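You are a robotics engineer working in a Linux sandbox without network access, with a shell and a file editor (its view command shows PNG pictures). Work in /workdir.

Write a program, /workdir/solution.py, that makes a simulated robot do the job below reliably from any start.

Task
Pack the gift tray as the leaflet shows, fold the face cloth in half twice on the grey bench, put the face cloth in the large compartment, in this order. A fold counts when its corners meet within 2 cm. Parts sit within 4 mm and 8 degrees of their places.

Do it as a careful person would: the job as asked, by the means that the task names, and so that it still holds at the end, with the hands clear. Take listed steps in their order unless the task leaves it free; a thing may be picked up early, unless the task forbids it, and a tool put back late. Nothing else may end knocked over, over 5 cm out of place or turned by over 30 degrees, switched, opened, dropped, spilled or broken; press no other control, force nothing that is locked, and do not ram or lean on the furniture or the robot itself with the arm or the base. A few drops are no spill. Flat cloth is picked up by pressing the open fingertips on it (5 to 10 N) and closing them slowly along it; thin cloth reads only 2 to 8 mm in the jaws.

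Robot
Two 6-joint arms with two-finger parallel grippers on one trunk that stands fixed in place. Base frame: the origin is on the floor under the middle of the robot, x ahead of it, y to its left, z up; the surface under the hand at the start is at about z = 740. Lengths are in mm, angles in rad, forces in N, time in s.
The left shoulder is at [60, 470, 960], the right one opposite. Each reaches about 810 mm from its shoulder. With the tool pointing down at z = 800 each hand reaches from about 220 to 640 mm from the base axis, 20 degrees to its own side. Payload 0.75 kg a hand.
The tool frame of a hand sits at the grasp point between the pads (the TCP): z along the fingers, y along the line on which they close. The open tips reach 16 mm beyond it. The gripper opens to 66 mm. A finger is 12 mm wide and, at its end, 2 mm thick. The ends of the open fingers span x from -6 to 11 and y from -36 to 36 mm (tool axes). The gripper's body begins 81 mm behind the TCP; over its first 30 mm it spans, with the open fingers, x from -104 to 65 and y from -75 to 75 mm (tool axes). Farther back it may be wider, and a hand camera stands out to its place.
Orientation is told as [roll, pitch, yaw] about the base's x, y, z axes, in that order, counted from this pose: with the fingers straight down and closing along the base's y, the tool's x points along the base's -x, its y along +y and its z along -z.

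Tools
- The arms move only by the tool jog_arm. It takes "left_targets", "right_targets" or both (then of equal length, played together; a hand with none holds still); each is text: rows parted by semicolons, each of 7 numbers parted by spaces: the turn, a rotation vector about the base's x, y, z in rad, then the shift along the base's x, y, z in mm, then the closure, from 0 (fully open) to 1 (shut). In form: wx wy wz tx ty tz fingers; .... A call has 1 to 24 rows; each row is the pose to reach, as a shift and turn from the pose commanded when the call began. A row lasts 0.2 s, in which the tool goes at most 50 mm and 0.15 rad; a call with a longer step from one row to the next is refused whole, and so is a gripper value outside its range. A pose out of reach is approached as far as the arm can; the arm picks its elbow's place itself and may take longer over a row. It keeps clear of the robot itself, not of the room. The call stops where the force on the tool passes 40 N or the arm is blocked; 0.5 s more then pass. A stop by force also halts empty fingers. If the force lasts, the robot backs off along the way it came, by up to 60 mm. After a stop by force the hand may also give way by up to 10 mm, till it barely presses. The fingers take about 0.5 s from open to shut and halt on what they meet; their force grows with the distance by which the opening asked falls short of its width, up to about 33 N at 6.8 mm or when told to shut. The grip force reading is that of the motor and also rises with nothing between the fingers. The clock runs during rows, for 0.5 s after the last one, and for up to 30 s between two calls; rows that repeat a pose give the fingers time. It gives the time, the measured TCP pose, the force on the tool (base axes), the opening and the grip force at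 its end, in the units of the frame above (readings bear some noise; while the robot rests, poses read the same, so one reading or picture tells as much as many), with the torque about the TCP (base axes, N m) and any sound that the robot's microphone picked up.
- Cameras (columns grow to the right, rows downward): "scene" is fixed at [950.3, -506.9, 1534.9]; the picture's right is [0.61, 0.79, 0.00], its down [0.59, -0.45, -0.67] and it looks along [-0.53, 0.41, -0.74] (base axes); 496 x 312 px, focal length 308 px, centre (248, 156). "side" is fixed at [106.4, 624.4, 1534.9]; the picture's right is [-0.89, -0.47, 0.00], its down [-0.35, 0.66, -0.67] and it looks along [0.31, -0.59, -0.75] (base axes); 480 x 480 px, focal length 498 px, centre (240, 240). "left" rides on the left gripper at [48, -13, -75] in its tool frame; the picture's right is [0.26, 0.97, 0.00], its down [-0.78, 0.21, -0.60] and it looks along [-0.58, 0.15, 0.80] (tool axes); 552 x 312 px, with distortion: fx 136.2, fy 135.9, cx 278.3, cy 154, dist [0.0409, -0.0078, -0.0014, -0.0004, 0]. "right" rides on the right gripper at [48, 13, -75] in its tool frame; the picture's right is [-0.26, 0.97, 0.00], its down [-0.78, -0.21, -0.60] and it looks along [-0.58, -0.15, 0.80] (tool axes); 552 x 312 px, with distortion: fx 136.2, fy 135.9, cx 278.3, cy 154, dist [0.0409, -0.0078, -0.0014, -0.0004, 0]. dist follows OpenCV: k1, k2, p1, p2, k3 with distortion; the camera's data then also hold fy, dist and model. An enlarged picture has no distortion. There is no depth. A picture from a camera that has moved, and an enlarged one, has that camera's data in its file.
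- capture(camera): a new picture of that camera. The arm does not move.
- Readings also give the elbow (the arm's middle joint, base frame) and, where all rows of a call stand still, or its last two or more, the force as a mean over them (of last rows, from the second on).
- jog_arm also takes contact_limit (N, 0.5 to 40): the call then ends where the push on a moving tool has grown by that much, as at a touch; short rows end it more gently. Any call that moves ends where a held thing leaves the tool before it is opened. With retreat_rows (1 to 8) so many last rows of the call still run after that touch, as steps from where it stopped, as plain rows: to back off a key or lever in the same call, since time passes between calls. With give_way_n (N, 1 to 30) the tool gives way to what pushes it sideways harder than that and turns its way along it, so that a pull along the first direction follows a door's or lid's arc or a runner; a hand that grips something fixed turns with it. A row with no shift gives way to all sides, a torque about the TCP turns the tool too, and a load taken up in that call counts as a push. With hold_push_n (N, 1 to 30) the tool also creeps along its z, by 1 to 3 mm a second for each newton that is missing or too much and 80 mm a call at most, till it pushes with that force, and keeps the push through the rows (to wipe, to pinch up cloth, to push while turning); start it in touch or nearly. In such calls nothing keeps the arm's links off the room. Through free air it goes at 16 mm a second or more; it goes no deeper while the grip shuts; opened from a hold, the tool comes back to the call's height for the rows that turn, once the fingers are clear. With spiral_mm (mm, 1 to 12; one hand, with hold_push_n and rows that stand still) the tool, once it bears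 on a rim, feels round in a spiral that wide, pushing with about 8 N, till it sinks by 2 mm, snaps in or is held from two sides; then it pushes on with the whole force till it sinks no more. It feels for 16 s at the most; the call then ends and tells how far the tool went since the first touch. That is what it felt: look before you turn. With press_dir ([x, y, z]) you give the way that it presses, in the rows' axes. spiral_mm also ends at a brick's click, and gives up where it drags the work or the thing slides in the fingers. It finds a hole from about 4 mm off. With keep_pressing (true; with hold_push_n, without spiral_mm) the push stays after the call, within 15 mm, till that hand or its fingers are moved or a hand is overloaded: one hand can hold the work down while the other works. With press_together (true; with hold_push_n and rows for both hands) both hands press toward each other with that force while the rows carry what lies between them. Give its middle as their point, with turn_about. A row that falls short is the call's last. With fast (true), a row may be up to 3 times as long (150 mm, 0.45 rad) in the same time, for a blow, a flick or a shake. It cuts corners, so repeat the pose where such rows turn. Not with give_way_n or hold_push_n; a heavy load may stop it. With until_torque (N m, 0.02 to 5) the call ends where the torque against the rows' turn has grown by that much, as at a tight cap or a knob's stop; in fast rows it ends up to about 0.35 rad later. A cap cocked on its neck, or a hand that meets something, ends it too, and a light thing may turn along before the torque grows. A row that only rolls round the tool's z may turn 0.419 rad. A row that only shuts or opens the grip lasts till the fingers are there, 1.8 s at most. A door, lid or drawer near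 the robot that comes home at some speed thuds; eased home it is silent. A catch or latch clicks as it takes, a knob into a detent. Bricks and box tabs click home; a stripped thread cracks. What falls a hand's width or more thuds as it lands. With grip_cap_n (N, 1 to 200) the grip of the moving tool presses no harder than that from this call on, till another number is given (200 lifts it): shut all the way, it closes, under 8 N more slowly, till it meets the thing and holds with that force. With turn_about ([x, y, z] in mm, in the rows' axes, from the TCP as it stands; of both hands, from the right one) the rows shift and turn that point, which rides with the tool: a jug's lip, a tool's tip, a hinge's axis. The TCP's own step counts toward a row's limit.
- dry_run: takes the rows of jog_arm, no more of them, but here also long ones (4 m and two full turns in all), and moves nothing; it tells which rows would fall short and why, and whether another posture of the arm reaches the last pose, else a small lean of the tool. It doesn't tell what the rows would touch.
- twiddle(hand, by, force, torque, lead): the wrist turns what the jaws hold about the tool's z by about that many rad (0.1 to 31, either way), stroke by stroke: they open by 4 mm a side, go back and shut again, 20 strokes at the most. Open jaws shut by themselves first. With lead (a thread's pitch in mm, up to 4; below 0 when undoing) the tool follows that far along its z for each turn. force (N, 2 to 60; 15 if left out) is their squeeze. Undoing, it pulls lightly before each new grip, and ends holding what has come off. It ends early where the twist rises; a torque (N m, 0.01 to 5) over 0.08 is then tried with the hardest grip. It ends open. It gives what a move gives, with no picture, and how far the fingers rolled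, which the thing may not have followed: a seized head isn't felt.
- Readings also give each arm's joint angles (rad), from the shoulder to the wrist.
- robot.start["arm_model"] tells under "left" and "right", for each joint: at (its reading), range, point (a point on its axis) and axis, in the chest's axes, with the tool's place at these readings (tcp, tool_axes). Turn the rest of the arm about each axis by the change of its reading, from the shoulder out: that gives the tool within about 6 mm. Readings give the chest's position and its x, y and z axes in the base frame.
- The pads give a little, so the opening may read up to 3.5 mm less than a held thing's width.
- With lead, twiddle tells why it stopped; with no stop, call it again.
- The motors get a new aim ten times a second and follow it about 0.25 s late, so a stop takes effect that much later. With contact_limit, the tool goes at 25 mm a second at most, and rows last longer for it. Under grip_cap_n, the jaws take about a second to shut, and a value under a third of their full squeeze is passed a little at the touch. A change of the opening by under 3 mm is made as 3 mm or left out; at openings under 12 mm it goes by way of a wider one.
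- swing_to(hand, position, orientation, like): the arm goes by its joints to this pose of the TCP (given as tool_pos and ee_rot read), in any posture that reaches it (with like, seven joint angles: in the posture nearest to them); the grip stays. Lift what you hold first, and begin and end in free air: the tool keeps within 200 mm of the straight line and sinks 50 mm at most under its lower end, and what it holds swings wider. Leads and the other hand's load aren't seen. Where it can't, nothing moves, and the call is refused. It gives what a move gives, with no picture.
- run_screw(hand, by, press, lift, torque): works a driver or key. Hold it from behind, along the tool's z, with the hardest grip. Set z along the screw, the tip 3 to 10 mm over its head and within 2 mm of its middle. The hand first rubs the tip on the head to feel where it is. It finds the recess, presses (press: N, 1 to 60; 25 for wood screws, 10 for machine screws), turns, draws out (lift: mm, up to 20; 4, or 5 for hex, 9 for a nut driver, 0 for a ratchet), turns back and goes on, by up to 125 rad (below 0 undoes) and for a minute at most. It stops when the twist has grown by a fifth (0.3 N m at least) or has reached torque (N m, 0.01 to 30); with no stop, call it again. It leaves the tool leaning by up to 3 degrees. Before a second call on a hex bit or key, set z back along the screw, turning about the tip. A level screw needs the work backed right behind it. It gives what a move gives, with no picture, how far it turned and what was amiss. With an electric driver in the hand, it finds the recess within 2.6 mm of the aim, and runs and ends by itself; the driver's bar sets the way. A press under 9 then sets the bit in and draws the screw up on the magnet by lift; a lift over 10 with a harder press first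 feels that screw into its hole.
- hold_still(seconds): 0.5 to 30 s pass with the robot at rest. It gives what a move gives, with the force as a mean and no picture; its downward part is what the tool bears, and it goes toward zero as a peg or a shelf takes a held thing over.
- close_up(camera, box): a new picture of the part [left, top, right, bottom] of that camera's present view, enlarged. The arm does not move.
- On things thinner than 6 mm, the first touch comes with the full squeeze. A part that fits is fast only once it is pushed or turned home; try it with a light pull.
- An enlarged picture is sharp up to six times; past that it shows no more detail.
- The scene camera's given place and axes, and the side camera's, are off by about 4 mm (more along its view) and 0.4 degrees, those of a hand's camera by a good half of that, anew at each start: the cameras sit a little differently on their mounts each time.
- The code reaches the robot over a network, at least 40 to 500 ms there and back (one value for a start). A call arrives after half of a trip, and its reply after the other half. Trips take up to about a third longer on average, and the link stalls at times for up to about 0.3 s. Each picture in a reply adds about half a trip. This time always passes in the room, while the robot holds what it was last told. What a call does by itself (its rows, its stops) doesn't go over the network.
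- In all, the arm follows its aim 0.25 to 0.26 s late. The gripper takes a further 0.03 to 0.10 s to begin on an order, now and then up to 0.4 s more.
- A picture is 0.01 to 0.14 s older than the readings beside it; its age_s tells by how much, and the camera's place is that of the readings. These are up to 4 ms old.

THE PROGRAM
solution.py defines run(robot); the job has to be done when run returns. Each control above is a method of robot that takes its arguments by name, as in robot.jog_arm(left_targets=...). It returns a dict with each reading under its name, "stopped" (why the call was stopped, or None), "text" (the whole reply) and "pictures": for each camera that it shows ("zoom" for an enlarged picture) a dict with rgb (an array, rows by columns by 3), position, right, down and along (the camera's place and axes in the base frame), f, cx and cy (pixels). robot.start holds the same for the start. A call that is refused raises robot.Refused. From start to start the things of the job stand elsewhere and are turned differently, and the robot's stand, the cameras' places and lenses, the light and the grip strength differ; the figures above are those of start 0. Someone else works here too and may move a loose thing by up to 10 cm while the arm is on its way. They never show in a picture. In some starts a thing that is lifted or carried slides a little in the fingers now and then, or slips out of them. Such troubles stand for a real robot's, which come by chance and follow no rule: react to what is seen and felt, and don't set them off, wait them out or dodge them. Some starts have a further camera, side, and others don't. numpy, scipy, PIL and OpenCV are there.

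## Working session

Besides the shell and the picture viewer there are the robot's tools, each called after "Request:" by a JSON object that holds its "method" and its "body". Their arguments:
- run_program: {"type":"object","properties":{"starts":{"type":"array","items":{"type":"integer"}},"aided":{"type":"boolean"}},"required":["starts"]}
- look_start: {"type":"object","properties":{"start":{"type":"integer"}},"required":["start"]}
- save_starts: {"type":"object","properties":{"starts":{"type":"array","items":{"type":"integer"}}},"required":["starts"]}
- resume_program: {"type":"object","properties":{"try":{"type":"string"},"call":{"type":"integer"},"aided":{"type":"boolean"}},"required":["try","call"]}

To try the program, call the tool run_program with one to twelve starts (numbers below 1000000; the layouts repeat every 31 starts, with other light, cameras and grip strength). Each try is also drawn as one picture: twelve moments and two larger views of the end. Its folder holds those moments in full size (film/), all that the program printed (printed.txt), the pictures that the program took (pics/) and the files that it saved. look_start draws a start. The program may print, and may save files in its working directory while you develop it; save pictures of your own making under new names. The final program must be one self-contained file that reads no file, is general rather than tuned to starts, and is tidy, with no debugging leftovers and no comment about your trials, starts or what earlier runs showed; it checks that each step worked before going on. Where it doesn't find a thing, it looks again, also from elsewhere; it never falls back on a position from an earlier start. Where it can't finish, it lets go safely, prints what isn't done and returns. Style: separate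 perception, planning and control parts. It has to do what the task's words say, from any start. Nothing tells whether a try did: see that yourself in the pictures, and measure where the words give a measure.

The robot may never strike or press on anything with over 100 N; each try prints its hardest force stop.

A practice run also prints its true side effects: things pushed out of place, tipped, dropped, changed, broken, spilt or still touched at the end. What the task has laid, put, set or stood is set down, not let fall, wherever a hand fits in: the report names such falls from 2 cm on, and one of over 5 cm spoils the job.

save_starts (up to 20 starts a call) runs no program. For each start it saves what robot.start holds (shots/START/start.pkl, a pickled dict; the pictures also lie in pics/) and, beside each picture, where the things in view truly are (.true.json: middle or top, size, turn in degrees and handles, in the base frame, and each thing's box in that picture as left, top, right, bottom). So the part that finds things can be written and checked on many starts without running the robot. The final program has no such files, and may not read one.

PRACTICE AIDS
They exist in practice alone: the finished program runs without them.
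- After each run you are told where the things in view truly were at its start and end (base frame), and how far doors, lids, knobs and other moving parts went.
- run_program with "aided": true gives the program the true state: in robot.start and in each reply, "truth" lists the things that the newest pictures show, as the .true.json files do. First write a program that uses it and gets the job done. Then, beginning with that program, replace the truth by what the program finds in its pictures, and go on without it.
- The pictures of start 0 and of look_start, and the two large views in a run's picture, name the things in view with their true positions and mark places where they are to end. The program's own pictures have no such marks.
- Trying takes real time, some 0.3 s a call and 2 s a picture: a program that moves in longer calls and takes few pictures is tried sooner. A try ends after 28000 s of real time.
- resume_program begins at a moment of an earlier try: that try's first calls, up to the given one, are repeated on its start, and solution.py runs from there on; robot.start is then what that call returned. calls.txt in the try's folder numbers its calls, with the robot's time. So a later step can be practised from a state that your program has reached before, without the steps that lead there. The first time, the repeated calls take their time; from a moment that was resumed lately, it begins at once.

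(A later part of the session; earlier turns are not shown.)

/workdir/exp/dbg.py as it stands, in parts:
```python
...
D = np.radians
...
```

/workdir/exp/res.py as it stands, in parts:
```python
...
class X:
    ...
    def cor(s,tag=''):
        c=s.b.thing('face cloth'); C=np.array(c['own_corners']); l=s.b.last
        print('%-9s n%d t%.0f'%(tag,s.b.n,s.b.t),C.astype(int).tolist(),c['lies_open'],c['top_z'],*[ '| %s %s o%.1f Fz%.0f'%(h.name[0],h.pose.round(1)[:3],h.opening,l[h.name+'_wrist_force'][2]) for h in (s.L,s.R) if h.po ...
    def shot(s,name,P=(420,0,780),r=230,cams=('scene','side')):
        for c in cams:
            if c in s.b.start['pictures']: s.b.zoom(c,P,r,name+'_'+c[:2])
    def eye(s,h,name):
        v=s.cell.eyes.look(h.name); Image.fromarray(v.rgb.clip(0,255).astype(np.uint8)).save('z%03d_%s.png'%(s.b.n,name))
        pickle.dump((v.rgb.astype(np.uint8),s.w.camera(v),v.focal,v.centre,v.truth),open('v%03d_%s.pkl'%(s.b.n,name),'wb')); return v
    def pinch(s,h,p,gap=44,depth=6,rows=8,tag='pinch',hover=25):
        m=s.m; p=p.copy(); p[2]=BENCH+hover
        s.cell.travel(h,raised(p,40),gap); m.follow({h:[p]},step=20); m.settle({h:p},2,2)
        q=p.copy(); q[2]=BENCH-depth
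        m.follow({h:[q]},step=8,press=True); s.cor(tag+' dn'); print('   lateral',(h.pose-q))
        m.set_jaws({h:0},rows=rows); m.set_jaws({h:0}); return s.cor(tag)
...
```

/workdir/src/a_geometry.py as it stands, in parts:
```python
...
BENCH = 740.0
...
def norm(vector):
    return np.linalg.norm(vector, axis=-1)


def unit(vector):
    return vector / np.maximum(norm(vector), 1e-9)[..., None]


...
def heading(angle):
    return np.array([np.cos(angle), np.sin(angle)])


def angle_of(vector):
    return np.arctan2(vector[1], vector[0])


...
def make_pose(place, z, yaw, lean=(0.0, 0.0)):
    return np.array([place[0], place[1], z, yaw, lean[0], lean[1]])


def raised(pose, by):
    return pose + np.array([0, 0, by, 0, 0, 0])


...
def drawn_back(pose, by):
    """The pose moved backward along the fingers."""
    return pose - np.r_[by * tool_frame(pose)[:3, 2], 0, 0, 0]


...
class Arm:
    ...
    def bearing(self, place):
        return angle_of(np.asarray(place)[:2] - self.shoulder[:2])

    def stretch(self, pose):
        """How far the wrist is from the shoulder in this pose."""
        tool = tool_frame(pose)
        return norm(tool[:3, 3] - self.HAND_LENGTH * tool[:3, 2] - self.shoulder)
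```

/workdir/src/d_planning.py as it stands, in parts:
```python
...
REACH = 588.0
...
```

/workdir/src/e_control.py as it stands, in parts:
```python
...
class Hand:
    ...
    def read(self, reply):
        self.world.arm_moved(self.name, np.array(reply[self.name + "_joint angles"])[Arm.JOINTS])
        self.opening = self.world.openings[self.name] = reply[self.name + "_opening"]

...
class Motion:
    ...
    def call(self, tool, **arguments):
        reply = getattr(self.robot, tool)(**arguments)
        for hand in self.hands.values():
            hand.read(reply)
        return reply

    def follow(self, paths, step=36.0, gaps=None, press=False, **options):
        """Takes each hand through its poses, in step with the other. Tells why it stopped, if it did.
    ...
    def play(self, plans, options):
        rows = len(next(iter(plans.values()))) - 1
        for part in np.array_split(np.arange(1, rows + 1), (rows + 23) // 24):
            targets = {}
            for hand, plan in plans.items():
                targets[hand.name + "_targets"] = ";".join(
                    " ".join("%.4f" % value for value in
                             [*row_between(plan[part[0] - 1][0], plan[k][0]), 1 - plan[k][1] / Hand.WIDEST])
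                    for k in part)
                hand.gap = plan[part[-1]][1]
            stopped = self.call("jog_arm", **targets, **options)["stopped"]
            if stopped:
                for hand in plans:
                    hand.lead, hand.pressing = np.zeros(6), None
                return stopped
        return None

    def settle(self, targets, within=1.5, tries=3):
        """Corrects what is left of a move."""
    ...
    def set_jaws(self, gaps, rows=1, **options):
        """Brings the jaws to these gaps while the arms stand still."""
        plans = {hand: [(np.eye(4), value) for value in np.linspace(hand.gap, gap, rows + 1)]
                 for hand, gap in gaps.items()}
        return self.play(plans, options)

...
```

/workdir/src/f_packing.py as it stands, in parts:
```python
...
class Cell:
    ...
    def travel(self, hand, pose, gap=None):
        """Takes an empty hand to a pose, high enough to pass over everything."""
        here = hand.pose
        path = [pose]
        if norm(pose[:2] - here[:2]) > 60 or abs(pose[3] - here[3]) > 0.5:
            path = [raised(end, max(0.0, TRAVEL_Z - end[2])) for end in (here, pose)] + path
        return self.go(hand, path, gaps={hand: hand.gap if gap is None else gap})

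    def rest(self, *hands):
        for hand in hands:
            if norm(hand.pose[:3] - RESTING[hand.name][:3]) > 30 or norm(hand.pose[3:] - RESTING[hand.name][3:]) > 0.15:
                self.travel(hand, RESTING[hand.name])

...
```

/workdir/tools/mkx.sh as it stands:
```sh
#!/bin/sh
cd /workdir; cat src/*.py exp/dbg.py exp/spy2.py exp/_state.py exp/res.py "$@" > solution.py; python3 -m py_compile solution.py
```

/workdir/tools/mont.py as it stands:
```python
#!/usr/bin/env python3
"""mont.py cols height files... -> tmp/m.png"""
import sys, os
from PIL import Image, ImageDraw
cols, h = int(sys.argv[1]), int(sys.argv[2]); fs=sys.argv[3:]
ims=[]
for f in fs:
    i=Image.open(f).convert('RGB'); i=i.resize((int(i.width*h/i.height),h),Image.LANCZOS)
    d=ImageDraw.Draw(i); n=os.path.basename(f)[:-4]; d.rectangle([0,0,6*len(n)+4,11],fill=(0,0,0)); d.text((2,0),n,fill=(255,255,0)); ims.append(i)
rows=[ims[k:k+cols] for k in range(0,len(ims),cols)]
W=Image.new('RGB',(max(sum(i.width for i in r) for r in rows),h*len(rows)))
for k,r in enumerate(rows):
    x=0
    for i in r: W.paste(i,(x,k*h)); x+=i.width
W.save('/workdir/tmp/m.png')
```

View /workdir/tmp/m.png

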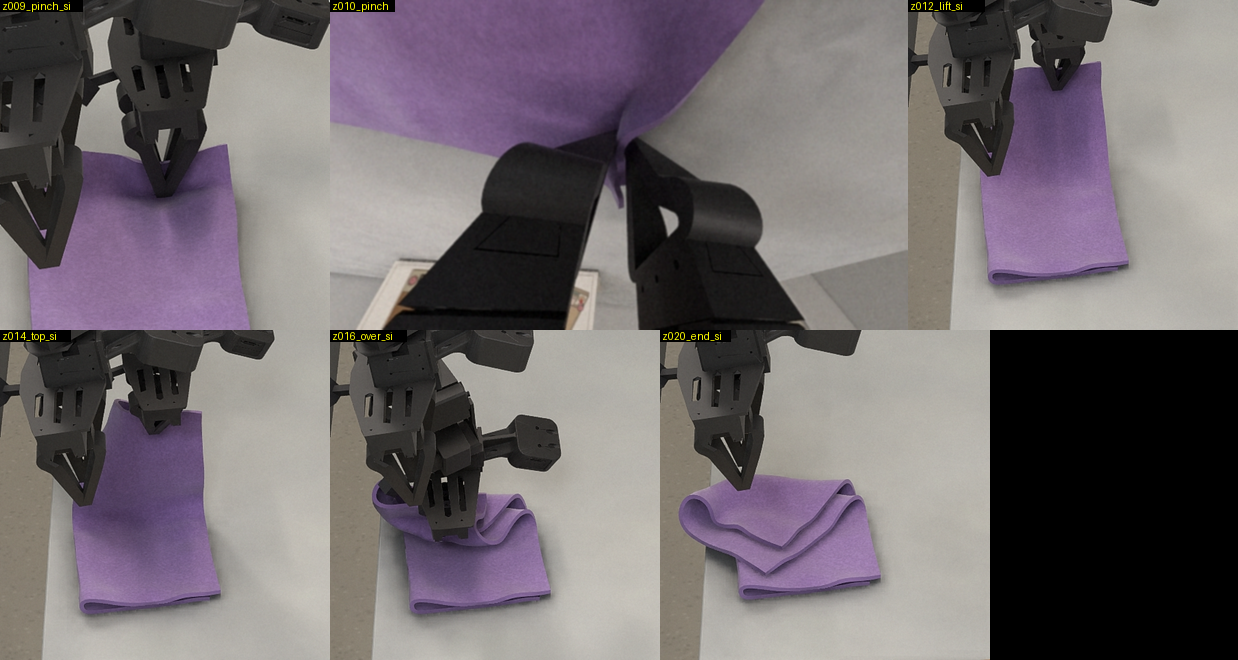

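```bash
cd /workdir; cat >> exp/res.py <<'E'
def reachable(h,p,d=None):
    p=p.copy(); d=heading(h.arm.bearing(p)) if d is None else d
    while h.arm.stretch(p)>REACH and norm(p[4:])<1: p[4:]+=0.02*d
    return p
E
cat > exp/c3.py <<'E'
@guarded
def run(x,m,L,R,cell):
    C=x.cor('start')
    A=(C[0,:2]+C[3,:2])/2; B=(C[1,:2]+C[2,:2])/2; u=unit(A-B); n=np.array([-u[1],u[0]]); yaw=angle_of(u)-np.pi/2
    P=A+45*n-14*u
    x.pinch(L,make_pose(P,0,yaw),gap=48,depth=6)
    M=(A+B)/2+45*n; r=norm(A-B)/2-16
    def arc(t,r=r): return reachable(L,make_pose(M+r*np.cos(t)*u,BENCH+16+r*.9*np.sin(t),yaw),-u)
    m.follow({L:[arc(t) for t in(.3,.6,.9,1.2,1.57)]},step=15); x.cor('top')
    m.follow({L:[arc(t) for t in(1.9,2.2,2.5)]},step=15); x.cor('over'); x.shot('over',(*M,780),170,cams=['side'])
    m.follow({L:[arc(t) for t in(2.8,3.05)]},step=15); x.cor('down'); x.shot('down',(*M,780),170,cams=['side']); x.eye(L,'down')
    m.set_jaws({L:30},rows=5); x.cor('open')
    m.follow({L:[raised(L.pose,60)]},step=12); x.cor('free'); x.eye(L,'free'); cell.rest(L); x.shot('end',(*M,760),170); x.cor('end')
E
tools/mkx.sh exp/c3.py
```

```text
(no output)
```

Request:
{"method": "resume_program", "body": {"try": "012_start15", "call": 288, "aided": true}}

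```text
start 15: the program ran to its end; ended at 398 s after 20 calls; force stops 0; side effects: none; picture: runs/014_start15/film.png
truly, at the start (base frame, mm): soap dish middle [567.0, 146.0, 749.0], turned -96.0 degrees; slatted rack middle [327.0, 319.0, 751.0], turned -70.0 degrees; guest soap middle [325.0, 197.0, 751.0], turned -11.0 degrees; tea light middle [464.0, 209.0, 752.0], turned 17.0 degrees; tea light middle [520.0, 443.0, 752.0], turned 109.0 degrees; face cloth middle [430.0, -28.0, 762.0], its own corners [[435.0, 53.0, 749.0], [376.0, -32.0, 743.0], [452.0, -169.0, 743.0], [499.0, 48.0, 745.0]], 33% lying open; grey bench top [632.0, -52.0, 740.0], turned -90.0 degrees; large compartment top [477.0, -352.0, 744.0], turned -90.0 degrees; gift tray middle [427.0, -352.0, 754.0], turned -90.0 degrees
truly, at the end (base frame, mm): soap dish middle [327.0, -350.0, 753.0], turned 89.0 degrees; slatted rack middle [325.0, -353.0, 759.0], turned -91.0 degrees; guest soap middle [331.0, -352.0, 782.0], turned -91.0 degrees; tea light middle [328.0, -431.0, 756.0], turned -14.0 degrees; tea light middle [330.0, -272.0, 756.0], turned 46.0 degrees; face cloth middle [331.0, -61.0, 753.0], its own corners [[395.0, -136.0, 749.0], [395.0, -94.0, 743.0], [406.0, -90.0, 748.0], [402.0, -151.0, 743.0]], 29% lying open; grey bench top [632.0, -52.0, 740.0], turned -90.0 degrees; large compartment top [471.0, -353.0, 744.0], turned -91.0 degrees; gift tray middle [421.0, -353.0, 754.0], turned -91.0 degrees
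```

```bash
cd /workdir; cat runs/014_start15/out.txt; python3 tools/mont.py 3 330 runs/014_start15/z*.png
```

```text
start     n1 t372 [[377, 161, 743], [395, -111, 743], [406, -108, 749], [381, 160, 749]] 0.49 764.0 | l [ 301.2  248.3 1029.3] o29.8 Fz-3 | r [ 299.1 -289.2 1027.1] o29.8 Fz1
pinch dn  n6 t379 [[380, 156, 743], [395, -111, 743], [406, -108, 749], [387, 154, 750]] 0.49 762.0 | l [339.8 138.8 742.9] o47.7 Fz9 | r [ 298.2 -290.8 1027. ] o29.8 Fz-0
   lateral [ 4.59 -4.19  8.94  0.01  0.01 -0.02]
pinch     n8 t382 [[373, 158, 751], [395, -104, 743], [407, -101, 749], [388, 151, 772]] 0.48 773.0 | l [341.  136.3 743.4] o7.1 Fz9 | r [ 298.2 -290.8 1027. ] o29.8 Fz-0
top       n9 t386 [[381, 43, 871], [396, -99, 743], [407, -96, 749], [397, 20, 896]] 0.29 896.0 | l [345.7  22.9 864.8] o6.7 Fz-0 | r [ 297.8 -291.1 1026.6] o29.8 Fz0
over      n10 t388 [[385, -54, 820], [396, -99, 743], [407, -96, 749], [403, -76, 846]] 0.22 847.0 | l [350.  -73.1 818.1] o6.5 Fz4 | r [ 297.5 -291.4 1026.6] o29.8 Fz-0
down      n12 t390 [[391, -81, 766], [396, -99, 742], [407, -96, 749], [407, -104, 796]] 0.22 797.0 | l [354.6 -97.6 766.1] o6.5 Fz3 | r [ 297.4 -291.5 1027.2] o29.8 Fz0
open      n15 t392 [[399, -86, 770], [396, -96, 742], [407, -92, 748], [408, -129, 785]] 0.23 796.0 | l [354.5 -98.7 763.2] o29.6 Fz2 | r [ 297.4 -291.5 1027.2] o29.8 Fz-0
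free      n16 t394 [[395, -136, 749], [395, -94, 743], [406, -90, 748], [402, -151, 743]] 0.29 772.0 | l [354.2 -95.  811.8] o29.6 Fz-3 | r [ 297.4 -291.5 1027.2] o29.8 Fz0
end       n20 t398 [[395, -136, 749], [395, -94, 743], [406, -90, 748], [402, -151, 743]] 0.29 773.0 | l [ 304.4  247.6 1042.1] o29.6 Fz2 | r [ 297.3 -291.6 1027.8] o29.8 Fz-1
real 61 sim 398
```

View /workdir/tmp/m.png

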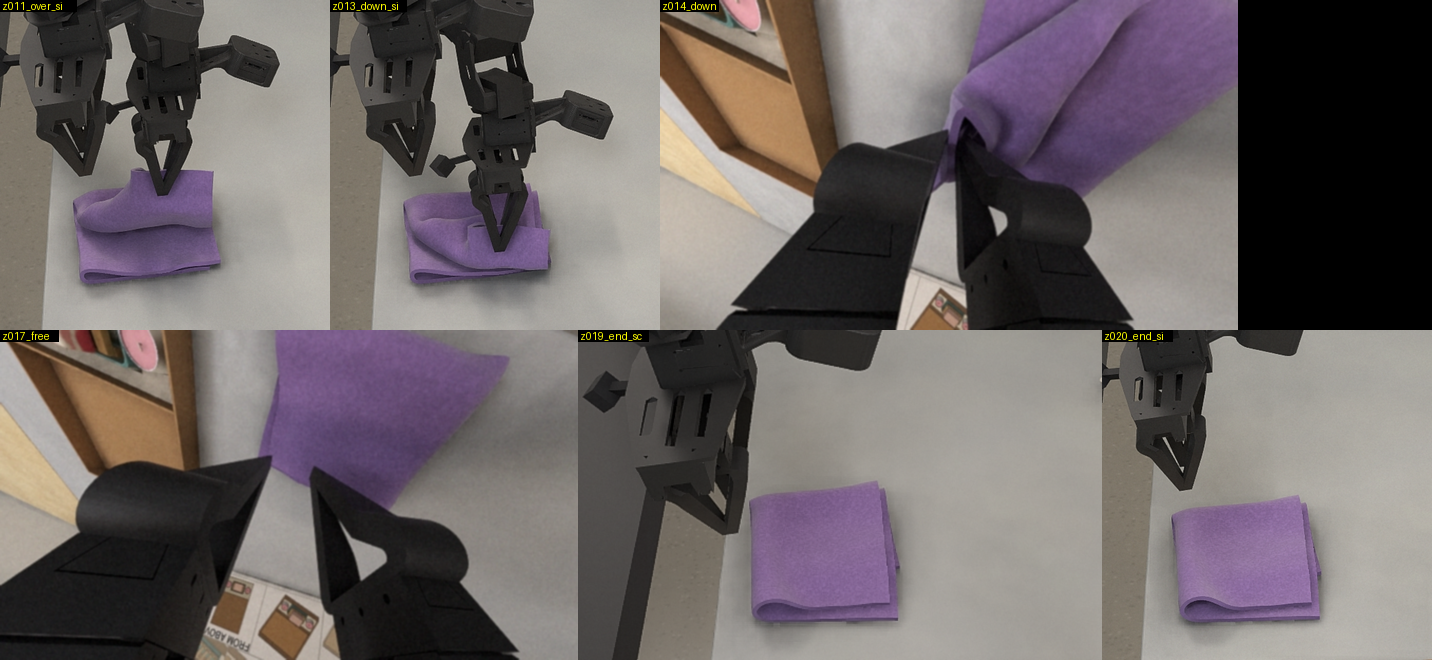

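```bash
cd /workdir; tail -n 2 runs/014_start15/calls.txt; cat > exp/c4.py <<'E'
@guarded
def run(x,m,L,R,cell):
    C=x.cor('start'); M=(335,-60,760)
    xc=C[:,0].mean()-45
    p=make_pose((xc,C[:,1].min()-22),BENCH+1,D(90))
    cell.travel(R,raised(p,40),50); m.follow({R:[p]},step=10); m.settle({R:p},1.5,1); x.cor('fence')
    for y in(-135,-120,-105,-92):
        p[1]=y; m.follow({R:[p]},step=5); x.cor('push')
    x.shot('push',M,130,cams=['scene'])
    p[1]-=15; m.follow({R:[p,raised(p,50)]},step=12); C=x.cor('pushed'); x.shot('pushed',M,130,cams=['scene'])
    P=np.array([C[:,0].mean()-42,C[:,1].mean()+18])
    x.pinch(R,make_pose(P,0,0.),gap=62,depth=4,hover=35); x.shot('pinch',M,130,cams=['scene'])
    p=R.pose; q=p.copy(); q[1]+=30; q[2]=BENCH+90; r=p.copy(); r[1]+=40; r[2]=BENCH+185
    m.follow({R:[q,r]},step=15); x.cor('hang'); x.shot('hang',(350,-60,850),170,cams=['scene'])
    m.follow({R:[make_pose((490,-290),BENCH+185,0)]},step=25); x.cor('above')
    m.follow({R:[make_pose((490,-295),BENCH+125,0),make_pose((490,-355),BENCH+85,0),make_pose((490,-400),BENCH+22,0)]},step=12); x.cor('laid'); x.shot('laid',(480,-350,760),170,cams=['scene'])
    m.set_jaws({R:45},rows=6); x.cor('open')
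    m.follow({R:[raised(R.pose,70)]},step=12); x.cor('free'); x.eye(R,'free'); cell.rest(R); x.shot('end',(480,-350,760),170,cams=['scene']); x.cor('end')
E
tools/mkx.sh exp/c4.py
```

```text
307 397.6 s close_up
308 397.7 s close_up
```

Request:
{"method": "resume_program", "body": {"try": "014_start15", "call": 305, "aided": true}}

```text
start 15: the program ran to its end; ended at 439 s after 35 calls; force stops 0; side effects: none; picture: runs/015_start15/film.png
truly, at the start (base frame, mm): soap dish middle [567.0, 146.0, 749.0], turned -96.0 degrees; slatted rack middle [327.0, 319.0, 751.0], turned -70.0 degrees; guest soap middle [325.0, 197.0, 751.0], turned -11.0 degrees; tea light middle [464.0, 209.0, 752.0], turned 17.0 degrees; tea light middle [520.0, 443.0, 752.0], turned 109.0 degrees; face cloth middle [430.0, -28.0, 762.0], its own corners [[435.0, 53.0, 749.0], [376.0, -32.0, 743.0], [452.0, -169.0, 743.0], [499.0, 48.0, 745.0]], 33% lying open; grey bench top [632.0, -52.0, 740.0], turned -90.0 degrees; large compartment top [477.0, -352.0, 744.0], turned -90.0 degrees; gift tray middle [427.0, -352.0, 754.0], turned -90.0 degrees
truly, at the end (base frame, mm): soap dish middle [327.0, -350.0, 753.0], turned 89.0 degrees; slatted rack middle [325.0, -353.0, 759.0], turned -91.0 degrees; guest soap middle [331.0, -352.0, 782.0], turned -91.0 degrees; tea light middle [328.0, -431.0, 756.0], turned -14.0 degrees; tea light middle [330.0, -272.0, 756.0], turned 46.0 degrees; face cloth middle [331.0, -61.0, 753.0], its own corners [[395.0, -136.0, 749.0], [395.0, -94.0, 743.0], [406.0, -90.0, 748.0], [402.0, -151.0, 743.0]], 29% lying open; grey bench top [632.0, -52.0, 740.0], turned -90.0 degrees; large compartment top [471.0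, -353.0, 744.0], turned -91.0 degrees; gift tray middle [421.0, -353.0, 754.0], turned -91.0 degrees
```

```bash
cd /workdir; cat runs/015_start15/out.txt | sed 's/| l [^|]*//'; python3 tools/mont.py 4 250 runs/015_start15/z*.png
```

```text
start     n1 t395 [[395, -136, 749], [395, -94, 743], [406, -90, 748], [402, -151, 743]] 0.29 773.0 | r [ 297.4 -291.5 1027.2] o29.8 Fz-1
NOTE 2 right hand out of reach, approached as far as the arm can: row 12 (row 12: the arm would meet the other arm; short by 16.0 mm and 0.122 rad)
NOTE 3 right hand out of reach, approached as far as the arm can: row 1 (row 1: the arm would meet the other arm; short by 10.0 mm and 0.017 rad)
NOTE 4 right hand out of reach, approached as far as the arm can: row 1 (row 1: the arm would meet the other arm; short by 37.0 mm and 0.07 rad)
fence     n4 t401 [[395, -136, 749], [395, -94, 743], [406, -90, 748], [402, -151, 743]] 0.29 773.0 | r [ 340.9 -197.6  902.2] o50.0 Fz0
NOTE 5 right hand out of reach, approached as far as the arm can: row 1 (row 1: the arm would meet the other arm; short by 5.0 mm and 0.017 rad)
NOTE 6 right hand out of reach, approached as far as the arm can: row 1 (row 1: the arm would meet the other arm; short by 5.0 mm and 0.017 rad)
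push      n6 t402 [[395, -136, 749], [395, -94, 743], [406, -90, 748], [402, -151, 743]] 0.29 773.0 | r [ 341.3 -197.2  901.9] o50.0 Fz-0
NOTE 7 right hand out of reach, approached as far as the arm can: row 1 (row 1: the arm would meet the other arm; short by 5.0 mm and 0.017 rad)
NOTE 8 right hand out of reach, approached as far as the arm can: row 1 (row 1: the arm would meet the other arm; short by 5.0 mm and 0.017 rad)
push      n8 t404 [[395, -136, 749], [395, -94, 743], [406, -90, 748], [402, -151, 743]] 0.29 773.0 | r [ 341.8 -196.7  902.5] o50.0 Fz1
NOTE 9 right hand out of reach, approached as far as the arm can: row 1 (row 1: the arm would meet the other arm; short by 5.0 mm and 0.017 rad)
NOTE 10 right hand out of reach, approached as far as the arm can: row 1 (row 1: the arm would meet the other arm; short by 5.0 mm and 0.017 rad)
push      n10 t405 [[395, -136, 749], [395, -94, 743], [406, -90, 748], [402, -151, 743]] 0.29 773.0 | r [ 341.8 -196.7  902.5] o50.0 Fz0
NOTE 11 right hand out of reach, approached as far as the arm can: row 1 (row 1: the arm would meet the other arm; short by 5.0 mm and 0.017 rad)
NOTE 12 right hand out of reach, approached as far as the arm can: row 1 (row 1: the arm would meet the other arm; short by 5.0 mm and 0.017 rad)
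push      n12 t407 [[395, -136, 749], [395, -94, 743], [406, -90, 748], [402, -151, 743]] 0.29 773.0 | r [ 342.  -196.5  902.5] o50.0 Fz2
NOTE 14 right hand out of reach, approached as far as the arm can: row 1 (row 1: the arm would meet the other arm; short by 12.0 mm and 0.017 rad)
pushed    n14 t408 [[395, -136, 749], [395, -94, 743], [406, -90, 748], [402, -151, 743]] 0.29 773.0 | r [ 342.  -196.5  902.5] o50.0 Fz1
NOTE 16 right hand out of reach, approached as far as the arm can: row 2 (row 2: the arm would meet the other arm; short by 17.0 mm and 0.14 rad)
NOTE 17 right hand out of reach, approached as far as the arm can: row 1 (row 1: the arm would meet the other arm; short by 10.0 mm and 0.07 rad)
NOTE 18 right hand out of reach, approached as far as the arm can: row 1 (row 1: the arm would meet the other arm; short by 16.0 mm and 0.122 rad)
NOTE 19 right hand out of reach, approached as far as the arm can: row 1 (row 1: the arm would meet the other arm; short by 16.0 mm and 0.122 rad)
NOTE 20 right hand out of reach, approached as far as the arm can: row 1 (row 1: the arm would meet the other arm; short by 4.0 mm and 0.035 rad)
NOTE 21 right hand out of reach, approached as far as the arm can: row 1 (row 1: the arm would meet the other arm; short by 5.0 mm and 0.035 rad)
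pinch dn  n21 t413 [[395, -136, 749], [395, -94, 743], [406, -90, 748], [402, -151, 743]] 0.29 773.0 | r [ 342.1 -196.4  902. ] o61.9 Fz1
   lateral [-15.37 -96.64 165.99   1.22   0.02   0.02]
pinch     n23 t416 [[395, -136, 749], [395, -94, 743], [406, -90, 748], [402, -151, 743]] 0.29 773.0 | r [ 342.1 -196.4  902. ] o0.0 Fz1
hang      n25 t421 [[395, -136, 749], [395, -94, 743], [406, -90, 748], [402, -151, 743]] 0.29 773.0 | r [ 327.  -250.8 1104.6] o0.0 Fz-6
above     n28 t428 [[395, -136, 749], [395, -94, 743], [406, -90, 748], [402, -151, 743]] 0.29 773.0 | r [ 494.2 -287.7  912.1] o0.0 Fz-1
laid      n29 t432 [[395, -136, 749], [395, -94, 743], [406, -90, 748], [402, -151, 743]] 0.29 773.0 | r [ 489.1 -401.9  762.1] o0.0 Fz3
open      n31 t434 [[395, -136, 749], [395, -94, 743], [406, -90, 748], [402, -151, 743]] 0.29 773.0 | r [ 489.2 -402.2  761. ] o44.7 Fz2
free      n32 t436 [[395, -136, 749], [395, -94, 743], [406, -90, 748], [402, -151, 743]] 0.29 773.0 | r [ 487.8 -402.4  827.3] o44.7 Fz-5
end       n35 t439 [[395, -136, 749], [395, -94, 743], [406, -90, 748], [402, -151, 743]] 0.29 773.0 
real 42 sim 439
```

View /workdir/tmp/m.png

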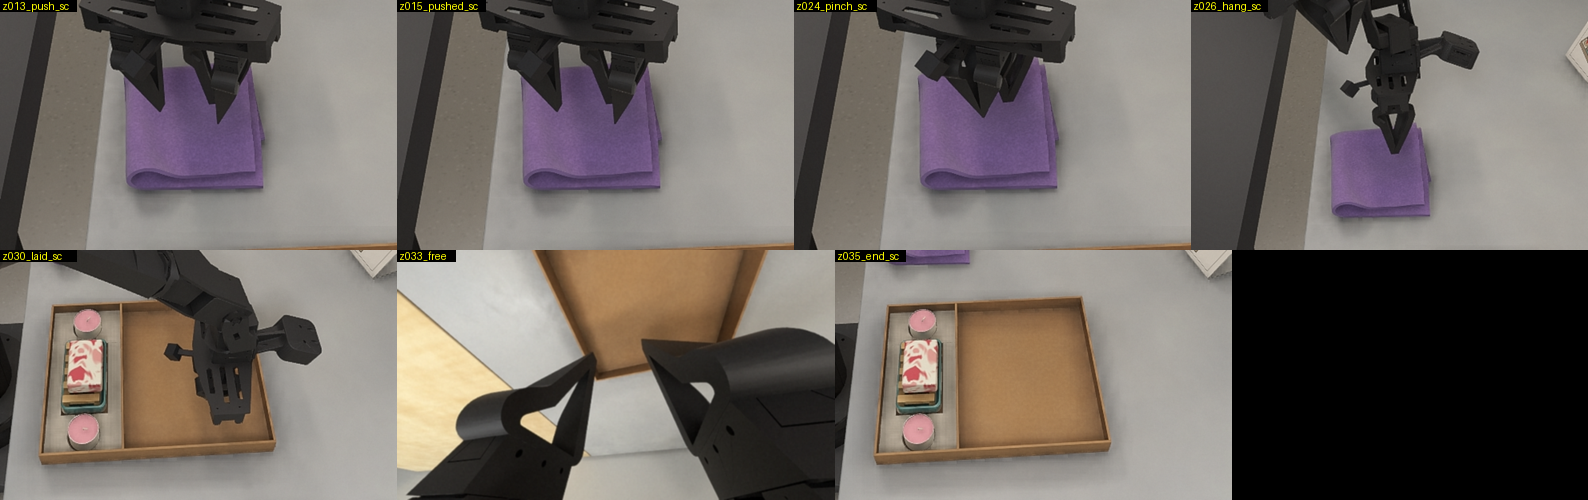

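```bash
cd /workdir; python3 - <<'E'
p='src/e_control.py'; s=open(p).read()
s=s.replace('''            stopped = self.call("jog_arm", **targets, **options)["stopped"]
''','''            reply = self.call("jog_arm", **targets, **options)
            stopped = reply["stopped"] or ("out of reach" if "out of reach" in reply["text"] else None)
''')
open(p,'w').write(s)
p='exp/c4.py'; s=open(p).read()
s=s.replace("    C=x.cor('start');","    cell.rest(L); C=x.cor('start');")
open(p,'w').write(s)
E
tools/mkx.sh exp/c4.py
```

```text
(no output)
```

Request:
{"method": "resume_program", "body": {"try": "014_start15", "call": 305, "aided": true}}

```text
start 15: the program ran to its end; ended at 445 s after 28 calls; force stops 0; side effects: none; picture: runs/016_start15/film.png
truly, at the start (base frame, mm): soap dish middle [567.0, 146.0, 749.0], turned -96.0 degrees; slatted rack middle [327.0, 319.0, 751.0], turned -70.0 degrees; guest soap middle [325.0, 197.0, 751.0], turned -11.0 degrees; tea light middle [464.0, 209.0, 752.0], turned 17.0 degrees; tea light middle [520.0, 443.0, 752.0], turned 109.0 degrees; face cloth middle [430.0, -28.0, 762.0], its own corners [[435.0, 53.0, 749.0], [376.0, -32.0, 743.0], [452.0, -169.0, 743.0], [499.0, 48.0, 745.0]], 33% lying open; grey bench top [632.0, -52.0, 740.0], turned -90.0 degrees; large compartment top [477.0, -352.0, 744.0], turned -90.0 degrees; gift tray middle [427.0, -352.0, 754.0], turned -90.0 degrees
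truly, at the end (base frame, mm): soap dish middle [327.0, -350.0, 753.0], turned 89.0 degrees; slatted rack middle [325.0, -353.0, 759.0], turned -91.0 degrees; guest soap middle [331.0, -352.0, 782.0], turned -91.0 degrees; tea light middle [328.0, -431.0, 756.0], turned -14.0 degrees; tea light middle [330.0, -272.0, 756.0], turned 46.0 degrees; face cloth middle [463.0, -380.0, 762.0], its own corners [[528.0, -437.0, 777.0], [519.0, -419.0, 766.0], [529.0, -416.0, 779.0], [530.0, -441.0, 749.0]], 23% lying open; grey bench top [632.0, -52.0, 740.0], turned -90.0 degrees; large compartment top [471.0, -353.0, 744.0], turned -91.0 degrees; gift tray middle [421.0, -353.0, 754.0], turned -91.0 degrees
```

```bash
cd /workdir; cat runs/016_start15/out.txt | sed 's/| l [^|]*//'; python3 tools/mont.py 4 250 runs/016_start15/z*.png
```

```text
start     n2 t398 [[395, -136, 749], [395, -94, 743], [406, -90, 748], [402, -151, 743]] 0.29 773.0 | r [ 297.3 -291.6 1027.8] o29.8 Fz1
fence     n5 t405 [[395, -136, 749], [395, -94, 743], [406, -90, 748], [402, -151, 743]] 0.29 773.0 | r [ 355.3 -175.5  740.8] o50.8 Fz11
push      n6 t408 [[395, -122, 749], [395, -83, 747], [407, -77, 751], [399, -127, 743]] 0.27 773.0 | r [ 353.9 -132.2  740.6] o50.0 Fz2
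push      n7 t409 [[397, -111, 749], [396, -70, 743], [407, -63, 748], [401, -116, 743]] 0.28 773.0 | r [ 355.5 -121.   740.8] o50.0 Fz3
push      n8 t410 [[395, -94, 750], [393, -53, 743], [404, -45, 748], [400, -99, 743]] 0.28 773.0 | r [ 353.6 -104.2  740.9] o50.0 Fz2
push      n9 t411 [[397, -81, 750], [393, -40, 743], [404, -31, 748], [401, -87, 743]] 0.27 773.0 | r [354.9 -92.9 741.4] o50.0 Fz2
pushed    n11 t413 [[400, -80, 749], [393, -40, 743], [403, -32, 748], [404, -93, 743]] 0.29 772.0 | r [ 353.9 -107.9  785.1] o50.0 Fz-4
pinch dn  n15 t420 [[402, -74, 756], [394, -36, 743], [405, -27, 753], [408, -87, 743]] 0.28 772.0 | r [361.4 -38.8 749.4] o61.3 Fz18
   lateral [ 3.36  4.48 13.42 -0.    0.02  0.02]
pinch     n17 t425 [[400, -58, 753], [391, -42, 747], [401, -42, 755], [403, -73, 743]] 0.24 775.0 | r [360.1 -34.2 749.5] o15.5 Fz17
hang      n19 t428 [[399, -17, 920], [391, -1, 915], [401, 1, 923], [408, -22, 897]] 0.14 943.0 | r [359.5   4.9 917.4] o13.2 Fz-4
above     n21 t432 [[530, -309, 932], [522, -293, 927], [532, -291, 935], [538, -314, 909]] 0.15 956.0 | r [ 491.8 -288.4  930.4] o13.2 Fz-3
laid      n22 t437 [[530, -421, 770], [522, -405, 765], [531, -402, 773], [534, -432, 751]] 0.22 794.0 | r [ 491.2 -401.2  766.9] o13.2 Fz4
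open      n24 t440 [[531, -428, 772], [522, -406, 767], [531, -402, 776], [531, -439, 749]] 0.23 792.0 | r [ 491.1 -400.5  766.9] o44.5 Fz-0
free      n25 t442 [[528, -437, 777], [519, -419, 766], [529, -416, 779], [530, -441, 749]] 0.23 795.0 | r [ 488.5 -400.9  830.6] o44.7 Fz-4
end       n28 t444 [[528, -437, 777], [519, -419, 766], [529, -416, 779], [530, -441, 749]] 0.23 795.0 
real 151 sim 444
```

View /workdir/tmp/m.png

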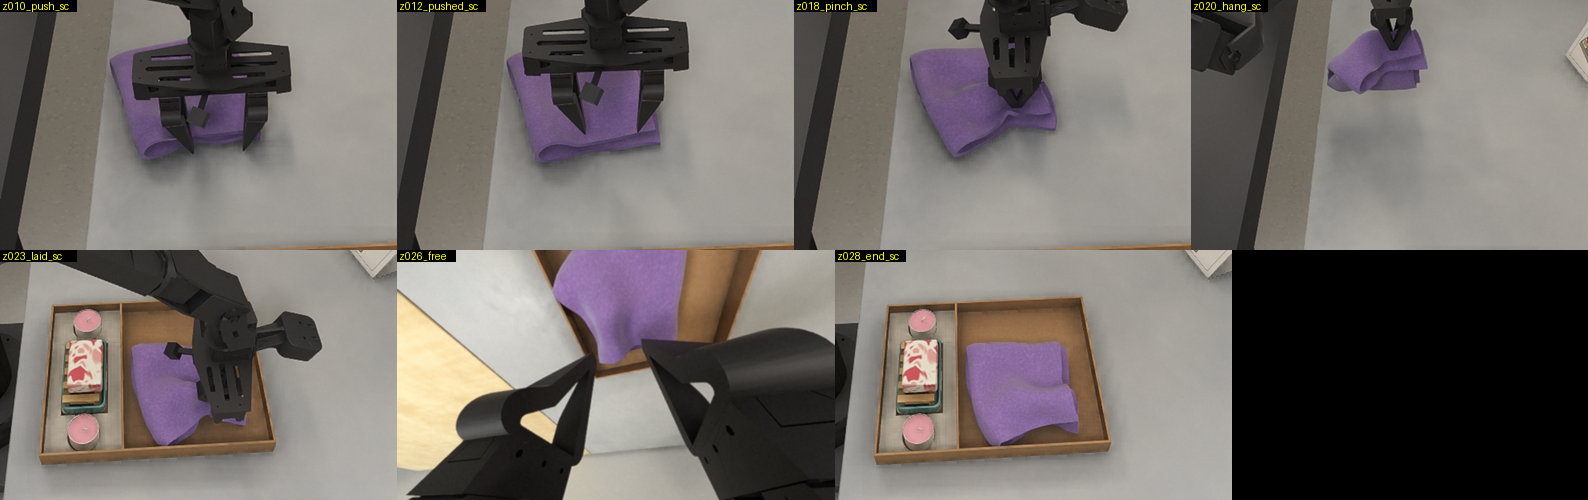

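```bash
cd /workdir; cat > exp/c5.py <<'E'
@guarded
def run(x,m,L,R,cell):
    C=x.cor('start')
    A=(C[0,:2]+C[3,:2])/2; B=(C[1,:2]+C[2,:2])/2; u=unit(A-B); n=np.array([-u[1],u[0]]); yaw=angle_of(u)-np.pi/2
    P=A+40*n-8*u
    x.pinch(L,make_pose(P,0,yaw,-0.12*u),gap=40,depth=4); S=L.pose
    m.follow({L:[make_pose(S[:2]-12*u,BENCH+60,yaw)]},step=12); C=x.cor('lift')
    B=(C[1,:2]+C[2,:2])/2; E=B+40*n+38*u; M=(S[:2]+E)/2
    def at(P,z): return reachable(L,make_pose(P,BENCH+z,yaw),-u)
    m.follow({L:[at(M+55*u,100),at(M,112),at(E+45*u,90)]},step=15); x.cor('top'); x.shot('top',(*M,780),150,cams=['side'])
    m.follow({L:[at(E+12*u,55),at(E,26)]},step=10); x.cor('down'); x.shot('down',(*M,780),150,cams=['side'])
    m.set_jaws({L:30},rows=5); x.cor('open')
    m.follow({L:[raised(L.pose,60)]},step=12); x.cor('free'); cell.rest(L); x.shot('end',(*M,760),150,cams=['side']); C=x.cor('end')
    M=(*M,760)
    P=C[:,:2].mean(axis=0)+32*n+10*u
    x.pinch(R,make_pose(P,0,yaw,0.3*u),gap=46,depth=0,hover=40); x.shot('pinch',M,130,cams=['side'])
    p=R.pose; q=p.copy(); q[1]+=30; q[2]=BENCH+90; r=p.copy(); r[1]+=40; r[2]=BENCH+175
    m.follow({R:[q,r]},step=15); x.cor('hang'); x.shot('hang',(350,-60,850),170,cams=['side'])
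    m.follow({R:[make_pose((500,-280),BENCH+175,0,(0,.3))]},step=25); x.cor('above')
    m.follow({R:[make_pose((500,-285),BENCH+125,0,(0,.3)),make_pose((500,-345),BENCH+85,0,(0,.3)),make_pose((500,-395),BENCH+14,0,(0,.3))]},step=12); x.cor('laid'); x.shot('laid',(480,-350,760),150,cams=['side'])
    m.set_jaws({R:45},rows=6); x.cor('open')
    m.follow({R:[drawn_back(R.pose,70)]},step=12); x.cor('free'); cell.rest(R); x.shot('end',(480,-350,760),150,cams=['side']); x.cor('end')
E
tools/mkx.sh exp/c5.py
```

```text
(no output)
```

Request:
{"method": "resume_program", "body": {"try": "012_start15", "call": 288, "aided": true}}

```text
start 15: the program ran to its end; ended at 426 s after 31 calls; force stops 0; side effects: none; picture: runs/017_start15/film.png
truly, at the start (base frame, mm): soap dish middle [567.0, 146.0, 749.0], turned -96.0 degrees; slatted rack middle [327.0, 319.0, 751.0], turned -70.0 degrees; guest soap middle [325.0, 197.0, 751.0], turned -11.0 degrees; tea light middle [464.0, 209.0, 752.0], turned 17.0 degrees; tea light middle [520.0, 443.0, 752.0], turned 109.0 degrees; face cloth middle [430.0, -28.0, 762.0], its own corners [[435.0, 53.0, 749.0], [376.0, -32.0, 743.0], [452.0, -169.0, 743.0], [499.0, 48.0, 745.0]], 33% lying open; grey bench top [632.0, -52.0, 740.0], turned -90.0 degrees; large compartment top [477.0, -352.0, 744.0], turned -90.0 degrees; gift tray middle [427.0, -352.0, 754.0], turned -90.0 degrees
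truly, at the end (base frame, mm): soap dish middle [327.0, -350.0, 753.0], turned 89.0 degrees; slatted rack middle [325.0, -353.0, 759.0], turned -91.0 degrees; guest soap middle [331.0, -352.0, 782.0], turned -91.0 degrees; tea light middle [328.0, -431.0, 756.0], turned -14.0 degrees; tea light middle [330.0, -272.0, 756.0], turned 46.0 degrees; face cloth middle [486.0, -339.0, 760.0], its own corners [[530.0, -395.0, 765.0], [516.0, -412.0, 748.0], [532.0, -417.0, 750.0], [532.0, -418.0, 756.0]], 24% lying open; grey bench top [632.0, -52.0, 740.0], turned -90.0 degrees; large compartment top [471.0, -353.0, 744.0], turned -91.0 degrees; gift tray middle [421.0, -353.0, 754.0], turned -91.0 degrees
```

```bash
cd /workdir; cat runs/017_start15/out.txt | sed 's/| r \[ 29[^|]*//'; python3 tools/mont.py 4 280 runs/017_start15/z*.png
```

```text
start     n1 t372 [[377, 161, 743], [395, -111, 743], [406, -108, 749], [381, 160, 749]] 0.49 764.0 | l [ 301.2  248.3 1029.3] o29.8 Fz-3 
pinch dn  n4 t377 [[375, 159, 744], [395, -111, 743], [406, -108, 749], [380, 159, 754]] 0.5 763.0 | l [339.5 149.3 741.2] o39.7 Fz22 
   lateral [-0.22 -0.07  5.21  0.    0.   -0.  ]
pinch     n6 t382 [[372, 161, 746], [397, -105, 743], [408, -100, 749], [369, 161, 772]] 0.48 772.0 | l [341.2 144.1 742.7] o4.6 Fz17 
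lift      n7 t383 [[376, 141, 798], [397, -105, 743], [408, -100, 749], [381, 129, 819]] 0.46 819.0 | l [341.1 133.5 794.7] o4.4 Fz-5 
top       n8 t387 [[385, -12, 841], [397, -105, 743], [408, -100, 749], [390, -35, 857]] 0.28 857.0 | l [353.7 -23.4 831.6] o4.4 Fz-1 
down      n10 t389 [[388, -56, 779], [396, -105, 743], [408, -100, 749], [395, -75, 794]] 0.27 794.0 | l [359.2 -66.5 765.4] o4.4 Fz2 
open      n12 t391 [[387, -54, 776], [396, -104, 743], [408, -99, 749], [404, -93, 780]] 0.27 791.0 | l [360.1 -68.7 766.2] o29.8 Fz3 
free      n13 t393 [[398, -84, 762], [396, -104, 743], [408, -99, 748], [408, -103, 753]] 0.27 780.0 | l [358.5 -64.1 812.6] o29.8 Fz-4 
end       n15 t396 [[398, -84, 762], [396, -104, 743], [408, -99, 748], [408, -103, 753]] 0.27 782.0 | l [ 305.9  245.5 1040.1] o29.8 Fz2 
pinch dn  n19 t402 [[394, -82, 765], [396, -104, 743], [408, -99, 750], [406, -103, 756]] 0.27 781.0 | l [ 305.1  246.8 1040.4] o29.8 Fz0 | r [369.5 -87.2 748.3] o45.4 Fz13
   lateral [-0.34  2.88  8.28  0.    0.    0.01]
pinch     n21 t407 [[391, -82, 768], [392, -95, 753], [403, -100, 767], [399, -97, 778]] 0.25 779.0 | l [ 304.7  247.1 1040.1] o29.8 Fz1 | r [369.2 -84.1 747.7] o9.7 Fz12
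hang      n23 t410 [[390, -41, 928], [391, -54, 914], [403, -58, 929], [399, -54, 939]] 0.12 939.0 | l [ 304.3  247.6 1040.7] o29.8 Fz-0 | r [368.8 -43.6 909.3] o8.8 Fz-5
above     n25 t414 [[522, -277, 943], [522, -289, 929], [533, -295, 944], [530, -291, 954]] 0.12 954.0 | l [ 304.3  247.6 1040.7] o29.8 Fz-0 | r [ 500.3 -279.8  923.4] o8.8 Fz-2
laid      n26 t418 [[524, -388, 778], [524, -402, 763], [535, -408, 777], [531, -404, 789]] 0.22 789.0 | l [ 303.9  248.  1040.7] o29.8 Fz0 | r [ 501.9 -393.   757.4] o8.6 Fz6
open      n28 t421 [[530, -389, 766], [518, -407, 747], [532, -413, 749], [531, -415, 756]] 0.23 786.0 | l [ 304.3  248.5 1040.7] o29.8 Fz0 | r [ 502.3 -392.5  757.2] o44.7 Fz-0
free      n29 t423 [[530, -395, 765], [516, -412, 748], [532, -417, 750], [532, -418, 756]] 0.24 787.0 | l [ 304.3  248.6 1041. ] o29.8 Fz-0 | r [ 499.9 -417.6  817.9] o44.7 Fz-5
end       n31 t426 [[530, -395, 765], [516, -412, 748], [532, -417, 750], [532, -418, 756]] 0.24 787.0 | l [ 304.6  248.8 1041.1] o29.8 Fz1
real 176 sim 426
```

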